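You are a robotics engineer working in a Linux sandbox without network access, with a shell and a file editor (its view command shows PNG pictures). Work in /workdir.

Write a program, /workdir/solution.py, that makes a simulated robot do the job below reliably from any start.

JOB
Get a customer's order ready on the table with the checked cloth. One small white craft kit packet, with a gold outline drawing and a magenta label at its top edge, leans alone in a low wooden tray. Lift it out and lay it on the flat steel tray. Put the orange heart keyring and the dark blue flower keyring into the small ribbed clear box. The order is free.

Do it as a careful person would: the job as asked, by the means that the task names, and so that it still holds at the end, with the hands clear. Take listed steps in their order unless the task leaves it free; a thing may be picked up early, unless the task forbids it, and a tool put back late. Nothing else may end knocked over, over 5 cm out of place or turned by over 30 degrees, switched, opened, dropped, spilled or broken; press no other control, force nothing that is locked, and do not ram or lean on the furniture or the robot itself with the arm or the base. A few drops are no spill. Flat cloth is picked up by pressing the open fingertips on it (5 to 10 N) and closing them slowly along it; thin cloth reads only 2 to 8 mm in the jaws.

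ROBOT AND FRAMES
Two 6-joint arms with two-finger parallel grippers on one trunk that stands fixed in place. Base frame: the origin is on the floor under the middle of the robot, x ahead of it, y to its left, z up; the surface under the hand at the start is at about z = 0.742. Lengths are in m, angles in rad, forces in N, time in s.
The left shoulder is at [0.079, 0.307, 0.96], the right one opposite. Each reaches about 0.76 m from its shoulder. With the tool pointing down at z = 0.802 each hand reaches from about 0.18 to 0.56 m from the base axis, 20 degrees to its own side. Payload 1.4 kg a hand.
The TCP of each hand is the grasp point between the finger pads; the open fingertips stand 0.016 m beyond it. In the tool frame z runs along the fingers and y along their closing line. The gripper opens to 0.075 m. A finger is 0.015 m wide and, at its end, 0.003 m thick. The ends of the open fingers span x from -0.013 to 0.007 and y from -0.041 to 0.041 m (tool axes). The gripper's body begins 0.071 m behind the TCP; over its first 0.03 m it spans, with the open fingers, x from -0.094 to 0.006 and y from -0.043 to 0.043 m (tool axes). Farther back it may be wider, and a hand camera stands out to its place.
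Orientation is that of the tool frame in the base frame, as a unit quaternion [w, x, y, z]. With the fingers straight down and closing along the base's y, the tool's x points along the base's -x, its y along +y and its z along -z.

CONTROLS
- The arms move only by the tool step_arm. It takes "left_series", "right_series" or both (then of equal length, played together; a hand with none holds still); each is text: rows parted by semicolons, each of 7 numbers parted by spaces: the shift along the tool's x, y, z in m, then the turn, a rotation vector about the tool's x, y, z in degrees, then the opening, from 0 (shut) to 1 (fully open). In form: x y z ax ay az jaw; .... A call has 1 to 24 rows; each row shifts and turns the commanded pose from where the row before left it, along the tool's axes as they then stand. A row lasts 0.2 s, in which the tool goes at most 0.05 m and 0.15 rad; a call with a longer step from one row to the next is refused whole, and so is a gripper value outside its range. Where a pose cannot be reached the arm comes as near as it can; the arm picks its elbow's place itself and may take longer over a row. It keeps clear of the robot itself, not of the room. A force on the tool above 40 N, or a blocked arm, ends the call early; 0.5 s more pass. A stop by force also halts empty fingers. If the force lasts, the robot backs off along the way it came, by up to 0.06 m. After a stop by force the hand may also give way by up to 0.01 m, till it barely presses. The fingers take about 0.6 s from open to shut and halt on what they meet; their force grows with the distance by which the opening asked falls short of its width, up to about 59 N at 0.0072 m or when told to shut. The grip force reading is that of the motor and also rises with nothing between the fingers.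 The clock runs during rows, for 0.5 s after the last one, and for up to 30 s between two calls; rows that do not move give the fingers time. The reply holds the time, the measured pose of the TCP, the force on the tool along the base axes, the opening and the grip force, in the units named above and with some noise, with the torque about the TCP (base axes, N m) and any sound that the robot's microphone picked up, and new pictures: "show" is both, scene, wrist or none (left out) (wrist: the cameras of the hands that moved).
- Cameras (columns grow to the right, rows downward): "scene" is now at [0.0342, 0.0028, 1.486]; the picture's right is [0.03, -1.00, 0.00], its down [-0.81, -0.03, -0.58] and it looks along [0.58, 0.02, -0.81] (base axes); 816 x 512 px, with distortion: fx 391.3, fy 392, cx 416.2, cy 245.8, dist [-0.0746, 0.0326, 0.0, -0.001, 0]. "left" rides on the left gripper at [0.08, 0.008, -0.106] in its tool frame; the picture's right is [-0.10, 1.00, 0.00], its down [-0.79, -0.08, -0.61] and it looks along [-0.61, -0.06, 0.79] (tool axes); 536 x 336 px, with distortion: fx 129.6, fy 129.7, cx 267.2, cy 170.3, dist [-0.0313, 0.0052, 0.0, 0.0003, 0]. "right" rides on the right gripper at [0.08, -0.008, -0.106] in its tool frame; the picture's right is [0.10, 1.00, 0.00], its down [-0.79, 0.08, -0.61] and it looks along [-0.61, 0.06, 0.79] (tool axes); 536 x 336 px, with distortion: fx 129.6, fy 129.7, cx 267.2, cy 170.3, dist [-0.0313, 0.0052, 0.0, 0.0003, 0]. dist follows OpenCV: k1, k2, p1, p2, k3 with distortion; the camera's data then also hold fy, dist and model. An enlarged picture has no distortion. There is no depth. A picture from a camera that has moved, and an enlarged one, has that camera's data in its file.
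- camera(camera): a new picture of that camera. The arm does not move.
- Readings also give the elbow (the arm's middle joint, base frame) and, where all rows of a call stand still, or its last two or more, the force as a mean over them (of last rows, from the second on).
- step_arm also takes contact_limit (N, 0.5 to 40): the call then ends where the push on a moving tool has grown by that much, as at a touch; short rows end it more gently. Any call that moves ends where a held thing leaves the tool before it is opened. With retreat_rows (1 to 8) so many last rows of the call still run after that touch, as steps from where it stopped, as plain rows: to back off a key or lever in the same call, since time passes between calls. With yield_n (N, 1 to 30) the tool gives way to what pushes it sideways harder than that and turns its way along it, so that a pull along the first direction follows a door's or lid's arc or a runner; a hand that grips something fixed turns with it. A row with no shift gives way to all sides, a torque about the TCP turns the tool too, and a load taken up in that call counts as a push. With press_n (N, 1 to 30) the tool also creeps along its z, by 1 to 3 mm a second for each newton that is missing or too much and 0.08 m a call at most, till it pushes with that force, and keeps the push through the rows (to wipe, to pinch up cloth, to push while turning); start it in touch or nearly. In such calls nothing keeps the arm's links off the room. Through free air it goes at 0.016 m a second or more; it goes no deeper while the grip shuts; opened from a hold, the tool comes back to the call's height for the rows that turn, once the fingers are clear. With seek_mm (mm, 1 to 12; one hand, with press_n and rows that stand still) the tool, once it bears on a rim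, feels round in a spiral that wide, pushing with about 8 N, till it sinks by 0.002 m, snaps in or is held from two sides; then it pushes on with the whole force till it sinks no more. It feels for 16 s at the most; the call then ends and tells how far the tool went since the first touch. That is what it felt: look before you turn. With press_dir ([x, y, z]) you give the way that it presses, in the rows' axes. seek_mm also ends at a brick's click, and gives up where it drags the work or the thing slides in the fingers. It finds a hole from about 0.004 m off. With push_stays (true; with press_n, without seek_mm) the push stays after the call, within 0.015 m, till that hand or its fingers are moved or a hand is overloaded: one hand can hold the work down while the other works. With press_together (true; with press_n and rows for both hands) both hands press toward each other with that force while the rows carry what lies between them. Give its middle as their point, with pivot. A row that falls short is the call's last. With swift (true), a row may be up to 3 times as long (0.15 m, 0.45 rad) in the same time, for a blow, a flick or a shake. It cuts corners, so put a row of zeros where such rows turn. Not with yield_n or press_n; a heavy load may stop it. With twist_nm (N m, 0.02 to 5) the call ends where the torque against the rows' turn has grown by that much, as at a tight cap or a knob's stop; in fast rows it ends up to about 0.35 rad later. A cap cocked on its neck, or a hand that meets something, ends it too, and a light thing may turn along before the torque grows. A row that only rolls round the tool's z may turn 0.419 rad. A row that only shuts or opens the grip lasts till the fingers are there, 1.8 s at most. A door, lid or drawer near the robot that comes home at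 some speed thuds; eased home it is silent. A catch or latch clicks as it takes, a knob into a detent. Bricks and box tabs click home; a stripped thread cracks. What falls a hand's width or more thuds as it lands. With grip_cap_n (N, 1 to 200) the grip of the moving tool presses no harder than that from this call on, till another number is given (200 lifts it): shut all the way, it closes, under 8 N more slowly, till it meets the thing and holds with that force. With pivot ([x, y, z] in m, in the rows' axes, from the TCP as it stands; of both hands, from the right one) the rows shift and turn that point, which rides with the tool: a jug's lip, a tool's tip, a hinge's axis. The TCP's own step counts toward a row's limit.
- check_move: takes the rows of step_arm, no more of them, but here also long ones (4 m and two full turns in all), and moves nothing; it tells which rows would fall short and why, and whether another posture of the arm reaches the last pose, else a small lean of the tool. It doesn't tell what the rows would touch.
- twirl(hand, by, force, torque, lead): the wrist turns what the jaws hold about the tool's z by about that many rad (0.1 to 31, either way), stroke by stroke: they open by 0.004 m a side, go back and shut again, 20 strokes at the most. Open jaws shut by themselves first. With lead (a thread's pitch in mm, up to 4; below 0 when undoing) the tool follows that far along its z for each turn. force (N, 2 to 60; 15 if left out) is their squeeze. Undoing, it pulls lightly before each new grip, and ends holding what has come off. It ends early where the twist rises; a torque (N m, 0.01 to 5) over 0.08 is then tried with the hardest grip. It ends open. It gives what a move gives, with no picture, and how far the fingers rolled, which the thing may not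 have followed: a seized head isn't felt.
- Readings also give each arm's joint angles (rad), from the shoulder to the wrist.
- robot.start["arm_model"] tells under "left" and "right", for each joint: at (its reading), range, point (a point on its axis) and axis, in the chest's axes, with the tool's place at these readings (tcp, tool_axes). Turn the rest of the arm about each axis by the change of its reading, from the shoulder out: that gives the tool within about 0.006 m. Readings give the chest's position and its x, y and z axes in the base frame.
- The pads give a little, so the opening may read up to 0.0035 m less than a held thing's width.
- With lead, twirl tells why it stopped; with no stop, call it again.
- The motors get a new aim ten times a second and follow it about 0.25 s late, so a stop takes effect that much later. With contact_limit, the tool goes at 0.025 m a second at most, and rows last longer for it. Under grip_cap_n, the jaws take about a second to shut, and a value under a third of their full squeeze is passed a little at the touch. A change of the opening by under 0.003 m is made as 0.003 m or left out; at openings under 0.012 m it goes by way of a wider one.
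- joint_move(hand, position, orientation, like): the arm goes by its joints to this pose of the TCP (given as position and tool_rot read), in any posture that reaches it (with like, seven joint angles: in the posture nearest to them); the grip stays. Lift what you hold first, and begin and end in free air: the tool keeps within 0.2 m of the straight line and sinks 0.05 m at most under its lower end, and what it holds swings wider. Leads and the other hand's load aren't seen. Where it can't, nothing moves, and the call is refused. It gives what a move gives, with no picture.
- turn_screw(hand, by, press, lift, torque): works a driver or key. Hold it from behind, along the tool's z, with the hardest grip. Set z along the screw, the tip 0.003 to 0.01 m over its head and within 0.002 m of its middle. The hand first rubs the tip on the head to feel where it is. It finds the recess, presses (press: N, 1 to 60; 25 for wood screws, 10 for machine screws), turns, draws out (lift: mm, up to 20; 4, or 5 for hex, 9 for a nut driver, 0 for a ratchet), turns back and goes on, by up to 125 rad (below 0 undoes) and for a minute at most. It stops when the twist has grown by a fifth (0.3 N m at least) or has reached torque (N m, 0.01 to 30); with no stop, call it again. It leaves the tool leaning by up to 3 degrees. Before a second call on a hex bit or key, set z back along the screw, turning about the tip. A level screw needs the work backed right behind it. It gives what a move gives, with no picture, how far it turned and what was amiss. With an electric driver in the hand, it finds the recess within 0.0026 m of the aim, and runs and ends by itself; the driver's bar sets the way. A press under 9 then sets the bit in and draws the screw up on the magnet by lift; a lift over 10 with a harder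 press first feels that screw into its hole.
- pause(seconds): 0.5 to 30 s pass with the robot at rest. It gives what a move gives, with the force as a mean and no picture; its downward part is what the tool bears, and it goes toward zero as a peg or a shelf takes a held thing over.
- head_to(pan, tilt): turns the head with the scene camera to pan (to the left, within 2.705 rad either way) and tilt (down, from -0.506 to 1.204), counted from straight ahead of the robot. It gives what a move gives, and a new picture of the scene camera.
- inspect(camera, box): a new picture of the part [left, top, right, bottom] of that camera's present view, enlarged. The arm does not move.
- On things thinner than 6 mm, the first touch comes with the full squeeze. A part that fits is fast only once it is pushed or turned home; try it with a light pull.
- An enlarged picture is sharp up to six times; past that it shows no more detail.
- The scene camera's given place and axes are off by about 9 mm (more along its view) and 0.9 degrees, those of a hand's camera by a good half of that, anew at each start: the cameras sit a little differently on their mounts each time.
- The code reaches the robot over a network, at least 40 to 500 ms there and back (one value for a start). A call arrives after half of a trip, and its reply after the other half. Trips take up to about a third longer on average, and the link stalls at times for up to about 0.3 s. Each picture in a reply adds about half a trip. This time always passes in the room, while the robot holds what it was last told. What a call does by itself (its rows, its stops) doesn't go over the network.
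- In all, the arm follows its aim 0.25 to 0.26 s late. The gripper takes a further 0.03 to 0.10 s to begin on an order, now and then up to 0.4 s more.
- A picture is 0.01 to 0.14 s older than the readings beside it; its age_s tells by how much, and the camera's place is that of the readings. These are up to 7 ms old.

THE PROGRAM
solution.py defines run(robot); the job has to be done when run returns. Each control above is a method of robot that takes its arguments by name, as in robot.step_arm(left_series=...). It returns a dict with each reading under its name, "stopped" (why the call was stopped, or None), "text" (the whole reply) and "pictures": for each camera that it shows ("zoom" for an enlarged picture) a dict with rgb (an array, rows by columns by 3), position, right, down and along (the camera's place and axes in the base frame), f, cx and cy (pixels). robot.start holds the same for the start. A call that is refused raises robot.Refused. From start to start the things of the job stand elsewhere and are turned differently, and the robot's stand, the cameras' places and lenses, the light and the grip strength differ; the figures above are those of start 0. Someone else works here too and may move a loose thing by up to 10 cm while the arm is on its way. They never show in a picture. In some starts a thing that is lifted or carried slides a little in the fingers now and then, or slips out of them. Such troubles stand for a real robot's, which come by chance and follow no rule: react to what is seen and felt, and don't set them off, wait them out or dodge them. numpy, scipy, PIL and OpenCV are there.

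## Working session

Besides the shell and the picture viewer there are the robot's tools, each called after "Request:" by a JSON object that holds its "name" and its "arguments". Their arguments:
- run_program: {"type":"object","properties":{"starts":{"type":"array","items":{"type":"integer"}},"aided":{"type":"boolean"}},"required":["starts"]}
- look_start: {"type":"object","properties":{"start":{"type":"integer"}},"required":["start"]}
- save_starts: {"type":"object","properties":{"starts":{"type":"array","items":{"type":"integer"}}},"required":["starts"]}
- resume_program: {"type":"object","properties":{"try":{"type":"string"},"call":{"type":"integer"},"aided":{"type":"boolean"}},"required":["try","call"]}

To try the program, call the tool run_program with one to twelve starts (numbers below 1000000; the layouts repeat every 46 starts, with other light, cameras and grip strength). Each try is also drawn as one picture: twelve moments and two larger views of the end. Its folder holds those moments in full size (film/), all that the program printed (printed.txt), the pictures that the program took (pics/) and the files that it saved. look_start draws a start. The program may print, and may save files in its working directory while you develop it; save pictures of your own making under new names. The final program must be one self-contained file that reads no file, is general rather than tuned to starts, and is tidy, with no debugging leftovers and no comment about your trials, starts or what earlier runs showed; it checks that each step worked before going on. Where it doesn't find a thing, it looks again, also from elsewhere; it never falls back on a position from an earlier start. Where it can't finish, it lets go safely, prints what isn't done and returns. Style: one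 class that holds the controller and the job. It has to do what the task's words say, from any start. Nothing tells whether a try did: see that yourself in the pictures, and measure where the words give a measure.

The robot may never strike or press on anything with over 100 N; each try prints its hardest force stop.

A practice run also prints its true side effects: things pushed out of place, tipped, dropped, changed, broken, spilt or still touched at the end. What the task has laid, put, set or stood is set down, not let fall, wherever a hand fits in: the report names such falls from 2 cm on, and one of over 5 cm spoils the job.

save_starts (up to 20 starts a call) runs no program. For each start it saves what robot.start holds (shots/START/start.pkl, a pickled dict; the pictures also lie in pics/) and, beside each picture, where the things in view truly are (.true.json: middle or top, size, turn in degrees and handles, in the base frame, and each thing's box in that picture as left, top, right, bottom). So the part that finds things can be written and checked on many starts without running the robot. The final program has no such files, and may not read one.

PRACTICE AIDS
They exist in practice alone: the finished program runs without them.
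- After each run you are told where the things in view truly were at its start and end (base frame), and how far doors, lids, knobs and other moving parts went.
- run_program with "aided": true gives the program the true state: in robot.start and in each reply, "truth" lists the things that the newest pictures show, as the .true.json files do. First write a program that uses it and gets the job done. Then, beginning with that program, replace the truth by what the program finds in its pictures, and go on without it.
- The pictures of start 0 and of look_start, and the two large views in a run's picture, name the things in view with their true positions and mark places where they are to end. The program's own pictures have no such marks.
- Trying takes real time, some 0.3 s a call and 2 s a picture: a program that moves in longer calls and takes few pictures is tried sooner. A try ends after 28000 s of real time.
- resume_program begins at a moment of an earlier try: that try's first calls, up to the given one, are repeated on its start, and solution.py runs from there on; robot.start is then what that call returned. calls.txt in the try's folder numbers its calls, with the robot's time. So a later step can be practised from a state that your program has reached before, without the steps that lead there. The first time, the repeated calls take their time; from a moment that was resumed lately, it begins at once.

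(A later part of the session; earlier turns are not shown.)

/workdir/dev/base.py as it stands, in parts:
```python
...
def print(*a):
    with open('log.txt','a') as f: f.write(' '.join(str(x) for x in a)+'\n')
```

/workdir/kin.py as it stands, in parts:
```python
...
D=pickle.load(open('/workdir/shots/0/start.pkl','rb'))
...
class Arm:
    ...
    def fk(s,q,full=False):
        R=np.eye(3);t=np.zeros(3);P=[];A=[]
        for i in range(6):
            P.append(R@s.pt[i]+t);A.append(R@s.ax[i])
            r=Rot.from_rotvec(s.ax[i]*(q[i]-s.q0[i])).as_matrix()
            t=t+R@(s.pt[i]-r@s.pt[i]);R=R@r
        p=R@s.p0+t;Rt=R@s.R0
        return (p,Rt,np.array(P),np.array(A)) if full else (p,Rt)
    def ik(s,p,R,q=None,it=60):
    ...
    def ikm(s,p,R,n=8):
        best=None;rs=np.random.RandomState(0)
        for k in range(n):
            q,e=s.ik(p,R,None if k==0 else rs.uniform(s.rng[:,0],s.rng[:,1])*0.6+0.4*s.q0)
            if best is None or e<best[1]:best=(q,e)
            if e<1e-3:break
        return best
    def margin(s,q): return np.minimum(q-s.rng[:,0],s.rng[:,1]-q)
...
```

```bash
cd /workdir; ls; cat dev/base.py; cat dev/vis.py
```

```text
dev
g1.py
g2.py
g3.py
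g4.py
g5.py
g6.py
g7.py
g8.py
kin.py
mont.py
pics
runs
shots
show.py
solution.py
start0
tab.py
import numpy as np, cv2, pickle
from scipy.spatial.transform import Rotation as Rot
np.set_printoptions(precision=4,suppress=True,linewidth=200)
IDX=[0,1,3,4,5,6]
def unit(v):
    v=np.asarray(v,float);return v/np.linalg.norm(v)
def rv(v): return Rot.from_rotvec(v).as_matrix()
def lg(R): return Rot.from_matrix(R).as_rotvec()
def frame(z,y):
    z=unit(z);y=np.asarray(y,float);y=unit(y-z*(y@z));return np.c_[np.cross(y,z),y,z]
def down(yaw=0,tilt=0):
    return rv([0,0,yaw])@rv([0,-tilt,0])@np.diag([-1.,1,-1])
class Arm:
    def __init__(s,side,d):
        m=d['arm_model'][side]
        s.q0=np.array(m['at'])[IDX]; s.rng=np.array(m['range'])[IDX]
        c=np.array(d['chest position'])
        s.pt=np.array(m['point'])[IDX]+c; s.ax=np.array(m['axis'])[IDX]; s.ax/=np.linalg.norm(s.ax,axis=1)[:,None]
        s.p0=np.array(m['tcp'])+c; s.R0=Rot.from_matrix(np.array(m['tool_axes']).T).as_matrix()
    def fk(s,q,full=False):
        R=np.eye(3);t=np.zeros(3);P=[];A=[]
        rs=Rot.from_rotvec(s.ax*(q-s.q0)[:,None]).as_matrix()
        for i in range(6):
            P.append(R@s.pt[i]+t);A.append(R@s.ax[i]);r=rs[i]
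            t=t+R@(s.pt[i]-r@s.pt[i]);R=R@r
        p=R@s.p0+t;Rt=R@s.R0
        return (p,Rt,np.array(P),np.array(A)) if full else (p,Rt)
    def ik(s,p,R,q=None,it=60):
        q=s.q0.copy() if q is None else np.array(q,float)
        for _ in range(it):
            pp,RR,P,A=s.fk(q,True)
            e=np.r_[p-pp,0.2*lg(R@RR.T)]
            if np.linalg.norm(e)<1e-5:break
            J=np.r_[np.cross(A,pp-P).T,0.2*A.T]
            dq=J.T@np.linalg.solve(J@J.T+1e-5*np.eye(6),e)
            dq*=min(1,0.4/np.abs(dq).max())
            q=np.clip(q+dq,s.rng[:,0]+0.02,s.rng[:,1]-0.02)
        return q,np.linalg.norm(e)
class Base:
    def __init__(s,robot):
        s.robot=robot;s.r=robot.start;s.log=[];s.n=0
        import os
        d=robot.start if 'arm_model' in robot.start else None
        s.arm={h:Arm(h,d) for h in('left','right')}
        s.cmd={h:s.pose(h) for h in s.arm};s.jaw={h:1.0 for h in s.arm}
    def pose(s,h):
        w,x,y,z=s.r[h+'_tool_rot'];return np.array(s.r[h+'_position']),Rot.from_quat([x,y,z,w]).as_matrix()
    def q(s,h): return np.array(s.r[h+'_joint angles'])[IDX]
    def take(s,r,tag=''):
        if 'left_position' in r:s.r=r
        if r.get('pictures'): s.log.append(dict(tag=tag,r={k:v for k,v in s.r.items() if k not in('pictures','truth')},pics=r['pictures'],truth=r.get('truth'),cmd=dict(s.cmd)))
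        return r
    def save(s): pickle.dump(s.log,open('log.pkl','wb'))
    def play(s,h,poses,jaw=None,**kw):
        if jaw is not None:s.jaw[h]=jaw
        for k in range(0,len(poses),24):
            p,R=s.cmd[h];rows=[]
            for pn,Rn in poses[k:k+24]:
                rows.append(' '.join('%.5f'%v for v in np.r_[R.T@(pn-p),np.degrees(lg(R.T@Rn)),s.jaw[h]]));p,R=pn,Rn
            r=s.take(s.robot.step_arm(**{h+'_series':';'.join(rows)},**kw));s.cmd[h]=(p,R)
            if r['stopped'] or 'out of reach' in r['text']:
                print('STOP',r['stopped'],r['text'][-400:]);s.cmd[h]=s.pose(h);return False
        return True
    def line(s,h,p,R=None,step=0.04,turn=0.12,**kw):
        p0,R0=s.cmd[h];R=R0 if R is None else R;p=np.asarray(p,float);w=lg(R0.T@R)
        n=max(1,int(np.ceil(max(np.linalg.norm(p-p0)/step,np.linalg.norm(w)/turn))))
        return s.play(h,[(p0+(p-p0)*k/n,R0@rv(w*k/n)) for k in range(1,n+1)],**kw)
    def joints(s,h,p,R,seed=None,**kw):
        a=s.arm[h];q0,_=a.ik(*s.cmd[h],s.q(h));q1,e=a.ik(np.asarray(p,float),R,q0 if seed is None else seed)
        if e>1e-3:print('IK short',e,q1)
        n=1
        while True:
            P=[s.cmd[h]]+[a.fk(q0+(q1-q0)*k/n) for k in range(1,n+1)]
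            if all(np.linalg.norm(b[0]-c[0])<0.045 and np.linalg.norm(lg(b[1].T@c[1]))<0.135 for b,c in zip(P,P[1:])):break
            n+=1
        return s.play(h,P[1:],**kw)
    def grip(s,h,jaw,**kw): return s.play(h,[s.cmd[h]],jaw=jaw,**kw)
    def state(s,h,tag=''):
        p,R=s.pose(h);pc,Rc=s.cmd[h]
        print(tag,'t',s.r['time_s'],h,'p',p,'lag mm',np.round(1e3*(p-pc),1),'deg',np.round(np.degrees(lg(R@Rc.T)),1),'F',s.r[h+'_ft_force'],'open',s.r[h+'_opening'],s.r[h+'_finger_force'],'q',s.q(h))
    def cam(s,c,tag=''): return s.take(s.robot.camera(camera=c),tag)['pictures'][c]
    def zoom(s,c,box,tag=''): return s.take(s.robot.inspect(camera=c,box=[int(v) for v in box]),tag)['pictures']['zoom']
    def project(s,c,P):
        Q=(np.atleast_2d(P)-c['position'])@np.c_[c['right'],c['down'],c['along']];x=Q[:,:2]/Q[:,2:]
        if 'dist' in c:
            r2=(x**2).sum(1,keepdims=True);x=x*(1+c['dist'][0]*r2+c['dist'][1]*r2*r2)
        return x*[c['f'],c.get('fy',c['f'])]+[c['cx'],c['cy']]
    def zoom_at(s,name,c,P,half,tag=''):
        u,v=s.project(c,P)[0];return s.zoom(name,[u-half*1.6,v-half,u+half*1.6,v+half],tag)
    def true(s,name):
        for t in s.robot.start['truth']:
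            if t['name']==name and t['centre'][2]<0.9:return t
_LOG=[]
def print(*a):
    with open('log.txt','a') as f: f.write(' '.join(str(x) for x in a)+'\n')
from scipy.optimize import least_squares
from scipy import ndimage as ndi
ZT=0.742
class View:
    def __init__(s,c):
        s.rgb=c['rgb'];s.p=np.array(c['position'],float)
        s.R=Rot.from_matrix(np.c_[c['right'],c['down'],c['along']]).as_matrix()
        s.K=np.array([[c['f'],0,c['cx']],[0,c.get('fy',c['f']),c['cy']],[0,0,1.]]);s.dist=np.array(c.get('dist',np.zeros(5)),float)
    def moved(s,p,R):
        import copy
        v=copy.copy(s);v.p=np.array(p,float);v.R=R;return v
    def project(s,P):
        Q=(np.asarray(P,float)-s.p)@s.R;z=np.maximum(Q[...,2],1e-4);x=Q[...,0]/z;y=Q[...,1]/z
        r2=np.minimum(x*x+y*y,9);k1,k2,p1,p2,_=s.dist;g=1+k1*r2+k2*r2*r2
        u=x*g+2*p1*x*y+p2*(r2+2*x*x);v=y*g+p1*(r2+2*y*y)+2*p2*x*y
        return np.stack([u*s.K[0,0]+s.K[0,2],v*s.K[1,1]+s.K[1,2]],-1)
    def rays(s,uv):
        x=cv2.undistortPoints(np.asarray(uv,float).reshape(-1,1,2),s.K,s.dist)[:,0]
        return np.c_[x,np.ones(len(x))]@s.R.T
    def hit(s,uv,z):
        d=s.rays(uv);return s.p+d*((z-s.p[2])/d[:,2:])
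    def sample(s,P,img=None):
        uv=np.clip(s.project(P),-1e4,1e4).astype(np.float32);img=s.rgb if img is None else img
        h,w=img.shape[:2];ok=(uv[...,0]>1)&(uv[...,0]<w-2)&(uv[...,1]>1)&(uv[...,1]<h-2)
        return cv2.remap(img,uv,None,cv2.INTER_LINEAR,borderMode=cv2.BORDER_REPLICATE),ok
def plane(c,hx,hy,z,px=0.001,yaw=0.):
    a,b=np.meshgrid(np.arange(hx,-hx-px/2,-px),np.arange(hy,-hy-px/2,-px),indexing='ij')
    cs,sn=np.cos(yaw),np.sin(yaw)
    return np.stack([c[0]+cs*a-sn*b,c[1]+sn*a+cs*b,np.full(a.shape,z)],-1)
def strokes(v,c,hx,hy,mask=None):
    """dark thin lines of the cloth -> list of (family, world points)"""
    P=plane(c,hx,hy,ZT);im,ok=v.sample(P)
    if mask is not None: ok&=v.sample(P,mask)[0]==0
    im=im.astype(np.float32);g=im.mean(2)
    sm=cv2.GaussianBlur(im,(0,0),4);sat=(sm.max(2)-sm.min(2))/(sm.max(2)+5)
    ok=cv2.erode((ok&(sat<0.3)).astype(np.uint8),np.ones((9,9),np.uint8))>0
    out=[]
    for fam in(0,1):
        G,Q,O=(g,P,ok) if fam==0 else (g.T,P.transpose(1,0,2),ok.T)
        a=ndi.gaussian_filter(G,(1.0,2.0));b=ndi.gaussian_filter(G,(1.8,2.0))
        up,dn=np.roll(a,7,0),np.roll(a,-7,0);side=np.minimum(up,dn)
        m=(b<np.roll(b,1,0))&(b<=np.roll(b,-1,0))&(a<0.8*side)&(side>0.7*np.maximum(up,dn))&(side>18)&O
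        m[:8]=m[-8:]=False
        n,lab=cv2.connectedComponents(m.astype(np.uint8))
        i,j=np.nonzero(m);l=lab[i,j]
        d=0.5*(b[i-1,j]-b[i+1,j])/(b[i-1,j]-2*b[i,j]+b[i+1,j]+1e-9)
        pts=Q[i,j]+d[:,None]*(Q[1,0]-Q[0,0])
        for k in np.nonzero(np.bincount(l)>=18)[0]:
            q=pts[l==k];q=q[np.argsort(q[:,1-fam])][2:-2]
            for part in np.array_split(q,max(1,len(q)//30)):
                t,u=part[:,1-fam],part[:,fam];f=np.polyfit(t-t.mean(),u,1)
                if abs(f[0])<0.4 and np.std(u-np.polyval(f,t-t.mean()))<0.0006:
                    e=part[[0,-1]].copy();e[:,fam]=np.polyval(f,t[[0,-1]]-t.mean());out.append((fam,e))
    return np.array([o[0] for o in out]),np.array([o[1] for o in out])
def on_table(d,p): return p+d*((ZT-p[2])/np.minimum(d[...,2:],-1e-6))
def level(v,fam,E):
    d=E-v.p;N=np.cross(d[:,0],d[:,1]);N/=np.linalg.norm(N,axis=1)[:,None]
    w=np.linalg.norm(np.cross(*(d/np.linalg.norm(d,axis=2,keepdims=True)).transpose(1,0,2)),axis=1);w/=np.median(w)
    k=np.arange(len(fam));x=np.zeros(3)
    for sc in(0.06,0.02,0.008):
        x=least_squares(lambda x:np.r_[np.sqrt(w)*(N@rv(x).T)[k,1-fam],0.02*x],x,loss='cauchy',f_scale=sc).x
    return x,np.abs((N@rv(x).T)[k,1-fam])<0.03
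def wrap(a,p): return (a+p/2)%p-p/2
PITCH=0.0456
def register(v,c,hx,hy,phase=None,pivot=None,mask=None):
    """-> corrected view, phase, quality"""
    v0=v;pivot=v.p if pivot is None else pivot
    for it in range(2):
        fam,E=strokes(v,c,hx,hy,mask)
        if len(fam)<8 or min((fam==0).sum(),(fam==1).sum())<3: return None
        x,good=level(v,fam,E);fam,E=fam[good],E[good];k=np.arange(len(fam))
        if min((fam==0).sum(),(fam==1).sum())<3: return None
        d=(E-v.p)@rv(x).T;R=rv(x)@v.R;p=pivot+R@v0.R.T@(v0.p-pivot) if it==0 else v.p.copy()
        w=1/np.maximum(np.linalg.norm(E-v.p,axis=2)**2/(v.p[2]-ZT),0.15);w/=w.max()
        hs=p[2]+np.arange(-0.03,0.0301,0.0005)
        S=np.array([[(w*np.exp(2j*np.pi*on_table(d,np.r_[p[:2],h])[k,:,fam]/PITCH))[fam==f].sum() for f in(0,1)] for h in hs])
        b=np.abs(S).sum(1).argmax();p[2]=hs[b];ph=np.angle(S[b])*PITCH/2/np.pi
        if phase is None: phase=ph
        p[:2]-=wrap(ph-phase,PITCH)
        def res(y): return (w*wrap(on_table(d@rv(y[:3]).T,p+y[3:])[k,:,fam]-phase[fam][:,None],PITCH)*1e3).ravel()
        s=least_squares(res,np.zeros(6),loss='cauchy',f_scale=0.4,x_scale=[1,1,1,.2,.2,.2])
        v=v.moved(p+s.x[3:],rv(s.x[:3])@R)
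    err=np.abs(s.fun/w.ravel());return v,phase,(len(fam),round(float((err<1.5).mean()),2),round(float(np.median(err)),2))
```

```bash
cd /workdir; cat kin.py; cat show.py; cat mont.py; cat tab.py; ls dev; cat dev/exp2.py; ls runs runs/*
```

```text
import numpy as np, pickle
from scipy.spatial.transform import Rotation as Rot
D=pickle.load(open('/workdir/shots/0/start.pkl','rb'))
IDX=[0,1,3,4,5,6]
class Arm:
    def __init__(s,side,d=D):
        m=d['arm_model'][side]
        s.q0=np.array(m['at'])[IDX]; s.rng=np.array(m['range'])[IDX]
        c=np.array(d['chest position'])
        s.pt=np.array(m['point'])[IDX]+c; s.ax=np.array(m['axis'])[IDX]; s.ax/=np.linalg.norm(s.ax,axis=1)[:,None]
        s.p0=np.array(m['tcp'])+c; s.R0=Rot.from_matrix(np.array(m['tool_axes']).T).as_matrix()
    def fk(s,q,full=False):
        R=np.eye(3);t=np.zeros(3);P=[];A=[]
        for i in range(6):
            P.append(R@s.pt[i]+t);A.append(R@s.ax[i])
            r=Rot.from_rotvec(s.ax[i]*(q[i]-s.q0[i])).as_matrix()
            t=t+R@(s.pt[i]-r@s.pt[i]);R=R@r
        p=R@s.p0+t;Rt=R@s.R0
        return (p,Rt,np.array(P),np.array(A)) if full else (p,Rt)
    def ik(s,p,R,q=None,it=60):
        q=s.q0.copy() if q is None else np.array(q,float)
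        for _ in range(it):
            pp,RR,P,A=s.fk(q,True)
            e=np.r_[p-pp,0.2*Rot.from_matrix(R@RR.T).as_rotvec()]
            if np.linalg.norm(e)<1e-5:break
            J=np.r_[np.cross(A,pp-P).T,0.2*A.T]
            dq=J.T@np.linalg.solve(J@J.T+1e-5*np.eye(6),e)
            dq*=min(1,0.4/np.abs(dq).max())
            q=np.clip(q+dq,s.rng[:,0],s.rng[:,1])
        return q,np.linalg.norm(e)
    def ikm(s,p,R,n=8):
        best=None;rs=np.random.RandomState(0)
        for k in range(n):
            q,e=s.ik(p,R,None if k==0 else rs.uniform(s.rng[:,0],s.rng[:,1])*0.6+0.4*s.q0)
            if best is None or e<best[1]:best=(q,e)
            if e<1e-3:break
        return best
    def margin(s,q): return np.minimum(q-s.rng[:,0],s.rng[:,1]-q)
def frame(z,y):
    z=np.array(z,float);z/=np.linalg.norm(z);y=np.array(y,float);y-=z*(y@z);y/=np.linalg.norm(y)
    return np.c_[np.cross(y,z),y,z]
def ray(c,u,v):
    import cv2
    if 'dist' in c:
        K=np.array([[c['f'],0,c['cx']],[0,c['fy'],c['cy']],[0,0,1]])
        x,y=cv2.undistortPoints(np.array([[[u,v]]],float),K,np.array(c['dist'],float))[0,0]
    else: x,y=(u-c['cx'])/c['f'],(v-c['cy'])/c['f']
    return np.array(c['along'])+x*np.array(c['right'])+y*np.array(c['down'])
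def hit(c,u,v,n,d):
    r=ray(c,u,v);o=np.array(c['position']);n=np.array(n,float)
    return o+r*(d-n@o)/(n@r)
if __name__=='__main__':
    np.set_printoptions(precision=4,suppress=True)
    import json
    for s in ('left','right'):
        a=Arm(s); print(s,a.fk(np.array([0,0,np.pi/2,0,np.pi/2,0]),True))
    c=json.load(open('runs/003_start0/pics/002_zoom.json'))
    print('tray',[hit(c,u,v,[0,0,1],0.76) for u,v in [(512,181),(720,192),(722,487),(471,463)]])
    t=np.radians(37.3);n=np.array([0,np.sin(t),np.cos(t)]);d=n@[0.529,0.217,0.827]+0.002
    print('packet',[hit(c,u,v,n,d) for u,v in [(228,370),(444,291),(288,188),(488,76),(474,148),(424,172),(439,101)]])
import sys,pickle,glob,cv2,numpy as np
from mont import mont
def load(run): return pickle.load(open(glob.glob(f'{run}/**/log.pkl',recursive=True)[0],'rb'))
if __name__=='__main__':
    # show.py cols scale tags(comma) runs...
    ims=[];lab=[]
    for run in sys.argv[4:]:
        for e in load(run):
            if e['tag'] in sys.argv[3].split(',') or sys.argv[3]=='all':
                for c,p in e['pics'].items(): ims.append(p['rgb'][:,:,::-1].copy());lab.append(run.split('start')[-1]+' '+e['tag'])
    mont(ims,int(sys.argv[1]),'/tmp/m.png',float(sys.argv[2]),lab)
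import sys,cv2,numpy as np
def mont(files,cols,out,scale=1.0,labels=None):
    ims=[cv2.imread(f) if isinstance(f,str) else f for f in files]
    h=max(i.shape[0] for i in ims); w=max(i.shape[1] for i in ims)
    rows=(len(ims)+cols-1)//cols
    M=np.zeros((rows*h,cols*w,3),np.uint8)
    for k,i in enumerate(ims):
        i=i.copy()
        if labels: cv2.putText(i,str(labels[k]),(5,20),0,0.7,(0,255,255),2)
        M[k//cols*h:k//cols*h+i.shape[0],k%cols*w:k%cols*w+i.shape[1]]=i
    if scale!=1: M=cv2.resize(M,None,fx=scale,fy=scale,interpolation=cv2.INTER_AREA if scale<1 else cv2.INTER_CUBIC)
    cv2.imwrite(out,M)
if __name__=='__main__':
    mont(sys.argv[4:],int(sys.argv[2]),sys.argv[1],float(sys.argv[3]),[f.split('/')[-1][:12] if 'shots' not in f else f.split('/')[1] for f in sys.argv[4:]])
import json,glob,pickle,sys
for s in sorted(int(p.split('/')[1]) for p in glob.glob('shots/*')):
    t=json.load(open(f'shots/{s}/pics/000_scene.true.json'))['things']
    d=pickle.load(open(f'shots/{s}/start.pkl','rb'))
    print('==',s,d['left_position'],d['right_position'],d['head pan, tilt'],d['pictures']['scene']['position'])
    for x in t:
        if x['centre'][2]<0.9 or 'peg' in x['name'] or 'big' in x['name']:
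            print('   ',x['name'],x['centre'],x['size'],x['yaw'],x['tilt'],x['foot_top_z'])
base.py
exp1.py
exp2.py
vis.py
def run(robot):
    s=Base(robot)
    c=s.take(robot.head_to(pan=0,tilt=1.0),'head')['pictures']['scene']
    P=np.array([0.36,-0.06,1.02]);view=unit(P-c['position'])
    z=unit(np.cross(view,np.cross([0.35,1,0],view)))
    for nm,R in(('side',frame(z,np.cross(z,np.cross(view,z))*1.0)),('flat',frame(z,np.cross(z,view)))):
        best=None
        for sg in(1,-1):
            RR=R@np.diag([sg,sg,1.]);q,e=s.arm['right'].ik(P,RR,s.q('right'),200)
            if best is None or e<best[0]-1e-3:best=(e,q,RR)
        print(nm,best)
        s.joints('right',P,best[2],seed=best[1]);s.state('right')
        s.zoom_at('scene',c,P-0.07*z,75,nm)
        if nm=='flat':
            s.grip('right',0);s.zoom_at('scene',c,P-0.07*z,75,nm);s.grip('right',1)
    s.joints('right',[0.42,-0.1,0.93],down(0,0))
    s.line('right',[0.42,-0.02,0.81],down(0,0));s.state('right')
    c=s.cam('right','tips');s.zoom('right',[267-50,170-35,267+50,170+28],'tipz')
    s.line('right',[0.42,-0.02,0.86])
    s.line('right',[0.45,-0.21,0.86]);s.line('right',[0.45,-0.21,0.785]);s.cam('right','hover')
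    for k in range(16):
        s.line('right',s.cmd['right'][0]-[0,0,0.003]);s.state('right')
    s.cam('right','touch');s.zoom('right',[267-50,170-35,267+50,170+28],'tipz')
    s.line('right',[0.45,-0.21,0.785]);s.state('right')
    s.line('right',[0.45,-0.21,0.735],contact_limit=5);s.state('right')
    s.grip('right',1);s.state('right')
    s.line('right',s.cmd['right'][0]+[0,0,0.03]);s.state('right')
    s.save()
runs:
003_start0
004_start0
004_start1
004_start13
004_start2
004_start22
004_start7
005_start0

runs/003_start0:
calls.txt
film
film.png
pics
printed.txt
solution.py

runs/004_start0:
calls.txt
film
film.png
log.pkl
pics
printed.txt
solution.py

runs/004_start1:
calls.txt
film
film.png
log.pkl
pics
printed.txt
solution.py

runs/004_start13:
calls.txt
film
film.png
log.pkl
pics
printed.txt
solution.py

runs/004_start2:
calls.txt
film
film.png
log.pkl
pics
printed.txt
solution.py

runs/004_start22:
calls.txt
film
film.png
log.pkl
pics
printed.txt
solution.py

runs/004_start7:
calls.txt
film
film.png
log.pkl
pics
printed.txt
solution.py

runs/005_start0:
calls.txt
film
film.png
log.pkl
log.txt
pics
printed.txt
solution.py
```

View /workdir/start0/pics/000_scene.png

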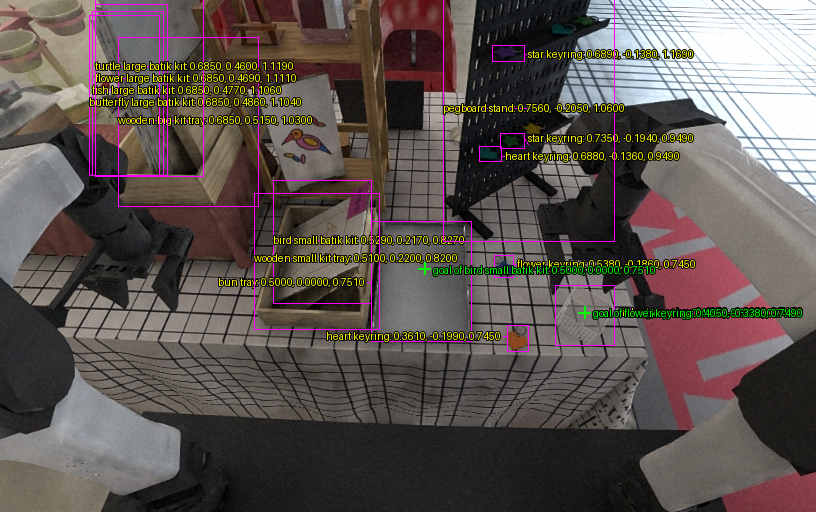

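```bash
cd /workdir
cat > g9.py <<'E'
from kin import *
np.set_printoptions(precision=2,suppress=True,linewidth=200)
A=Arm('right');print(np.degrees(A.rng).T)
def pk(head,t):
    L=np.array([np.cos(head)*np.cos(t),np.sin(head)*np.cos(t),-np.sin(t)]);W=np.array([-np.sin(head),np.cos(head),0]);return L,W,np.cross(L,W)
def tool(L,W,n,b):
    z=np.cos(b)*L+np.sin(b)*W;x=-np.sin(b)*L+np.cos(b)*W
    return np.c_[x,np.cross(z,x),z]
r=np.radians
def best(p,R):
    q,e=A.ik(p,R,A.q0,100)
    if e>1e-3:q,e=A.ikm(p,R,4)
    return (np.degrees(A.margin(q)).min() if e<1e-3 else -1e3*e),q
print('grasp')
for b in(-20,-30,-40):
  for u in(0,-.03):
    o=[]
    for dx in(-.05,0,.05):
        for dy in(0,.1):
            L,W,n=pk(r(90),r(45));p=np.array([.52+u+dx,.097+dy,.922]);o.append(best(p,tool(L,W,n,r(b)))[0])
    print(b,u,np.array(o))
print('stand')
for head in(0,20,40):
  for t in(45,55,65):
    for xb in(.0,.06):
      o=[]
      for b in(-30,25):
        for dx in(-.05,.05):
          for dy in(0,.1):
            L,W,n=pk(r(head),r(t));p=np.array([.5+dx+xb,dy,.747])-.243*L;o.append(best(p,tool(L,W,n,r(b)))[0])
      print(head,t,xb,np.array(o))
print('lay')
for b in(0,10,20,25,30,40):
  for t in(0,8):
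    for w in(0,-.04):
      o=[]
      for dx in(-.05,0,.05):
          for dy in(0,.1):
            L,W,n=pk(0,r(t));p=np.array([.32+dx,dy+w,.768]);m,q=best(p,tool(L,W,n,r(b)));o.append(m)
      print(b,t,w,np.array(o),np.degrees(q))
E
python3 g9.py
```

```text
[[-148.  -88.    2.  -88.    2. -118.]
 [ 173.  118.  175.   88.  178.  118.]]
grasp
-20 0 [ 66.18  48.64  59.57 -12.45  21.61 -49.69]
-20 -0.03 [ 64.56  58.28  66.68  36.64  49.33 -26.65]
-30 0 [ 62.8   57.4   65.03  40.49  53.51 -21.92]
-30 -0.03 [61.29 55.9  63.73 55.59 65.83 20.7 ]
-40 0 [60.56 55.91 62.65 55.89 64.43 22.82]
-40 -0.03 [59.12 54.46 61.44 56.81 63.4  46.78]
stand
0 45 0.0 [-240.8  -224.65 -172.95 -165.99  -36.52  -62.6     0.73  -25.69]
0 45 0.06 [-199.75 -194.79 -135.64 -141.27  -10.39  -38.65    4.9    -9.77]
0 55 0.0 [-189.23 -205.12 -134.55 -131.25  -32.77  -63.74    0.21  -30.68]
0 55 0.06 [-155.43 -158.89 -106.4  -103.15  -10.68  -42.49    4.01  -15.79]
0 65 0.0 [-132.05 -159.98 -101.35 -110.44  -25.64  -60.46    0.76  -30.99]
0 65 0.06 [-103.92 -129.1   -69.08  -97.81   -7.13  -41.64    4.12  -17.36]
20 45 0.0 [-101.78 -137.19  -13.99  -60.99   18.98    7.87   27.37   16.13]
20 45 0.06 [-43.93 -89.17   5.48 -25.62  24.99  13.24  30.08  19.67]
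20 55 0.0 [ -66.73 -102.95   -2.39  -44.88   20.51    7.71   27.37   15.74]
20 55 0.06 [-24.91 -66.43   6.81 -17.03  25.06  12.89  30.11  19.31]
20 65 0.0 [-39.34 -74.4    2.6  -24.52  21.11   8.36  27.4   15.9 ]
20 65 0.06 [ -8.07 -41.79   8.6  -23.77  25.23  13.19  30.04  19.35]
40 45 0.0 [22.14  7.96 34.32 22.81 36.03 36.84 43.38 43.75]
40 45 0.06 [30.64 17.97 38.19 28.24 43.78 41.33 42.94 46.74]
40 55 0.0 [22.75  9.68 34.23 22.88 50.81 36.57 46.92 43.54]
40 55 0.06 [30.52 18.36 38.38 28.24 49.98 41.07 37.65 43.31]
40 65 0.0 [23.37 11.6  33.9  23.15 38.06 36.   24.12 25.71]
40 65 0.06 [ 30.33  19.06  38.13  21.76  30.94  34.63  -2.39 -25.13]
lay
0 0 0 [-205.69  -62.11 -209.71  -56.38 -184.24  -40.98] [ 68.02  77.17 109.65 -88.   158.02  90.03]
0 0 -0.04 [-309.92 -109.26 -330.45 -105.6  -290.71  -88.11] [ 65.55  76.4  120.27 -88.   155.55  90.04]
0 8 0 [-35.7  -68.27 -34.14   0.54 -47.61   9.17] [ 67.79  66.88 114.88 -71.36 156.46 108.83]
0 8 -0.04 [ -44.84  -56.45 -113.31    3.24 -117.57    6.5 ] [ 65.3   66.22 123.87 -81.5  154.11 106.84]
10 0 0 [-334.66 -104.75 -328.76  -94.92 -268.33  -73.38] [ 64.85  76.56 116.11 -88.   144.85  90.02]
10 0 -0.04 [-429.53 -169.75 -419.49 -159.91 -386.65 -131.48] [ 61.87  76.25 127.67 -88.   141.88  90.02]
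10 8 0 [-119.53    5.65 -143.66    3.02 -121.99    3.49] [ 64.63  68.25 119.68 -84.51 143.78 102.29]
10 8 -0.04 [-247.4   -15.39 -274.64  -35.92 -217.31  -29.39] [ 61.63  68.2  128.12 -88.   140.86 101.2 ]
20 0 0 [-422.74 -157.18 -402.55 -138.22 -357.07 -104.99] [ 60.78  76.25 121.57 -88.   130.78  90.01]
20 0 -0.04 [-407.96 -256.58 -396.02 -228.2  -420.92 -175.43] [ 57.19  76.12 134.63 -88.   127.2   90.02]
20 8 0 [-294.85  -45.5  -264.59  -43.06 -189.17  -24.69] [ 60.58  69.47 123.02 -88.   129.98  99.11]
20 8 -0.04 [-420.61 -111.43 -368.78 -105.65 -309.23  -77.62] [ 56.98  69.68 132.14 -88.   126.43  98.35]
25 0 0 [-502.44 -187.43 -425.23 -159.86 -380.29 -118.22] [ 58.46  76.16 123.7  -88.   123.46  90.01]
25 0 -0.04 [-371.08 -313.97 -456.   -265.46 -426.64 -193.48] [ 54.56  76.01 137.46 -88.   119.56  90.01]
25 8 0 [-344.51  -79.55 -325.41  -67.97 -214.75  -41.78] [ 58.28  70.03 124.32 -88.   122.76  98.1 ]
25 8 -0.04 [-437.44 -158.58 -402.47 -137.85 -332.53  -97.2 ] [ 54.36  70.31 133.78 -88.   118.89  97.43]
30 0 0 [-399.36 -219.41 -440.86 -179.39 -382.36 -128.06] [ 56.01  76.09 125.25 -88.   116.01  90.01]
30 0 -0.04 [-166.89 -371.49 -482.4  -299.31 -421.79 -205.47] [ 51.79  75.91 139.35 -88.   111.79  90.01]
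30 8 0 [-388.4  -111.89 -344.59  -90.13 -229.83  -55.73] [ 55.84  70.57 125.25 -88.   115.39  97.33]
30 8 -0.04 [-465.01 -207.49 -424.56 -166.93 -335.49 -112.36] [ 51.61  70.87 134.93 -88.   111.2   96.73]
40 0 0 [-457.74 -276.75 -438.   -202.49 -346.43 -133.2 ] [ 50.89  76.06 126.04 -88.   100.89  90.01]
40 0 -0.04 [-171.58 -398.88 -234.69 -329.   -388.32 -203.52] [ 46.14  75.93 139.04 -88.    96.13  90.01]
40 8 0 [-470.59 -168.36 -357.62 -121.99 -221.61  -71.86] [ 50.76  71.65 125.58 -88.   100.42  96.3 ]
40 8 -0.04 [-479.35 -299.13 -410.75 -204.96 -288.89 -125.21] [ 46.    71.9  135.01 -88.    95.69  95.78]
```

```bash
cd /workdir; python3 - <<'E'
from kin import *
np.set_printoptions(precision=4,suppress=True,linewidth=200)
a=Arm('right')
for x in a.fk(np.array([0,0,np.pi/2,0,np.pi/2,0]),True):print(x)
print(D['arm_model']['right'])
print({k:v for k,v in D.items() if k not in('pictures','arm_model')})
E
```

```text
[ 0.5652 -0.3002  1.2401]
[[ 0.0001  0.      1.    ]
 [-0.0001  1.     -0.    ]
 [-1.     -0.0001  0.0001]]
[[ 0.0599 -0.3001  0.9191]
 [ 0.0799 -0.3     0.96  ]
 [ 0.0799 -0.3001  1.224 ]
 [ 0.3249 -0.3001  1.2841]
 [ 0.3988 -0.3001  1.3235]
 [ 0.4342 -0.3001  1.2841]]
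[[ 0.      0.      1.    ]
 [ 0.0001  1.      0.    ]
 [ 0.0001  1.      0.    ]
 [ 0.0001  1.      0.    ]
 [ 0.0001 -0.     -1.    ]
 [ 1.     -0.0001  0.0001]]
{'at': [0.22846, 0.17087, 0.0, 1.48213, 1.50168, 1.568, 0.23056], 'range': [[-2.58309, 3.01942], [-1.53589, 2.05949], [0.0, 0.0], [0.03491, 3.05433], [-1.53589, 1.53589], [0.03491, 3.10669], [-2.05949, 2.05949]], 'point': [[0.06, -0.3, -0.0409], [0.0795, -0.2954, 0.0], [0.0795, -0.2954, 0.0], [0.1232, -0.2853, 0.2602], [0.3658, -0.2289, 0.2999], [0.4033, -0.2202, 0.2254], [0.3644, -0.2291, 0.1906]], 'axis': [[0.0, 0.0, 1.0], [-0.2264, 0.974, 0.0], [0.0, 0.0, 0.0], [-0.2264, 0.974, 0.0], [-0.2264, 0.974, 0.0], [-0.9739, -0.2264, 0.013], [-0.0133, -0.0002, -0.9999]], 'slides': [False, False, False, False, False, False, False], 'tcp': [0.3187, -0.2291, 0.0602], 'tool_axes': [[-0.9999, 0.0021, 0.0133], [0.0021, 1.0, -0.0002], [-0.0133, -0.0002, -0.9999]]}
{'stopped': None, 'text': 'time_s: 0.0\nleft_position: [0.2925, 0.413, 0.9813]\nleft_tool_rot: [-0.004, -0.002, 1.0, 0.005]\nleft_ft_force: [0.0, 0.2, 0.4]\nleft_ft_torque: [0.02, 0.03, 0.01]\nleft_opening: 0.075\nleft_finger_force: 0.0\nleft_joint angles: [-0.382, 0.101, 0.0, 1.714, 1.328, 1.583, -0.379]\nleft_elbow: [0.1031, 0.317, 1.2229]\nright_position: [0.3187, -0.2291, 1.0203]\nright_tool_rot: [-0.007, 0.001, 1.0, 0.0]\nright_ft_force: [-0.5, 0.8, 0.0]\nright_ft_torque: [0.01, 0.02, -0.02]\nright_opening: 0.075\nright_finger_force: 0.2\nright_joint angles: [0.229, 0.171, 0.0, 1.482, 1.501, 1.567, 0.23]\nright_elbow: [0.123, -0.2851, 1.2201]\nchest position: [-0.0001, -0.0001, 0.96]\nchest axes: [[1.0, -0.0004, 0.0], [0.0004, 1.0, 0.0], [0.0, 0.0, 1.0]]\nhead pan, tilt: [0.035, 0.948]', 'time_s': 0.0, 'left_position': [0.2925, 0.413, 0.9813], 'left_tool_rot':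 [-0.004, -0.002, 1.0, 0.005], 'left_ft_force': [0.0, 0.2, 0.4], 'left_ft_torque': [0.02, 0.03, 0.01], 'left_opening': 0.075, 'left_finger_force': 0.0, 'left_joint angles': [-0.382, 0.101, 0.0, 1.714, 1.328, 1.583, -0.379], 'left_elbow': [0.1031, 0.317, 1.2229], 'right_position': [0.3187, -0.2291, 1.0203], 'right_tool_rot': [-0.007, 0.001, 1.0, 0.0], 'right_ft_force': [-0.5, 0.8, 0.0], 'right_ft_torque': [0.01, 0.02, -0.02], 'right_opening': 0.075, 'right_finger_force': 0.2, 'right_joint angles': [0.229, 0.171, 0.0, 1.482, 1.501, 1.567, 0.23], 'right_elbow': [0.123, -0.2851, 1.2201], 'chest position': [-0.0001, -0.0001, 0.96], 'chest axes': [[1.0, -0.0004, 0.0], [0.0004, 1.0, 0.0], [0.0, 0.0, 1.0]], 'head pan, tilt': [0.035, 0.948]}
```

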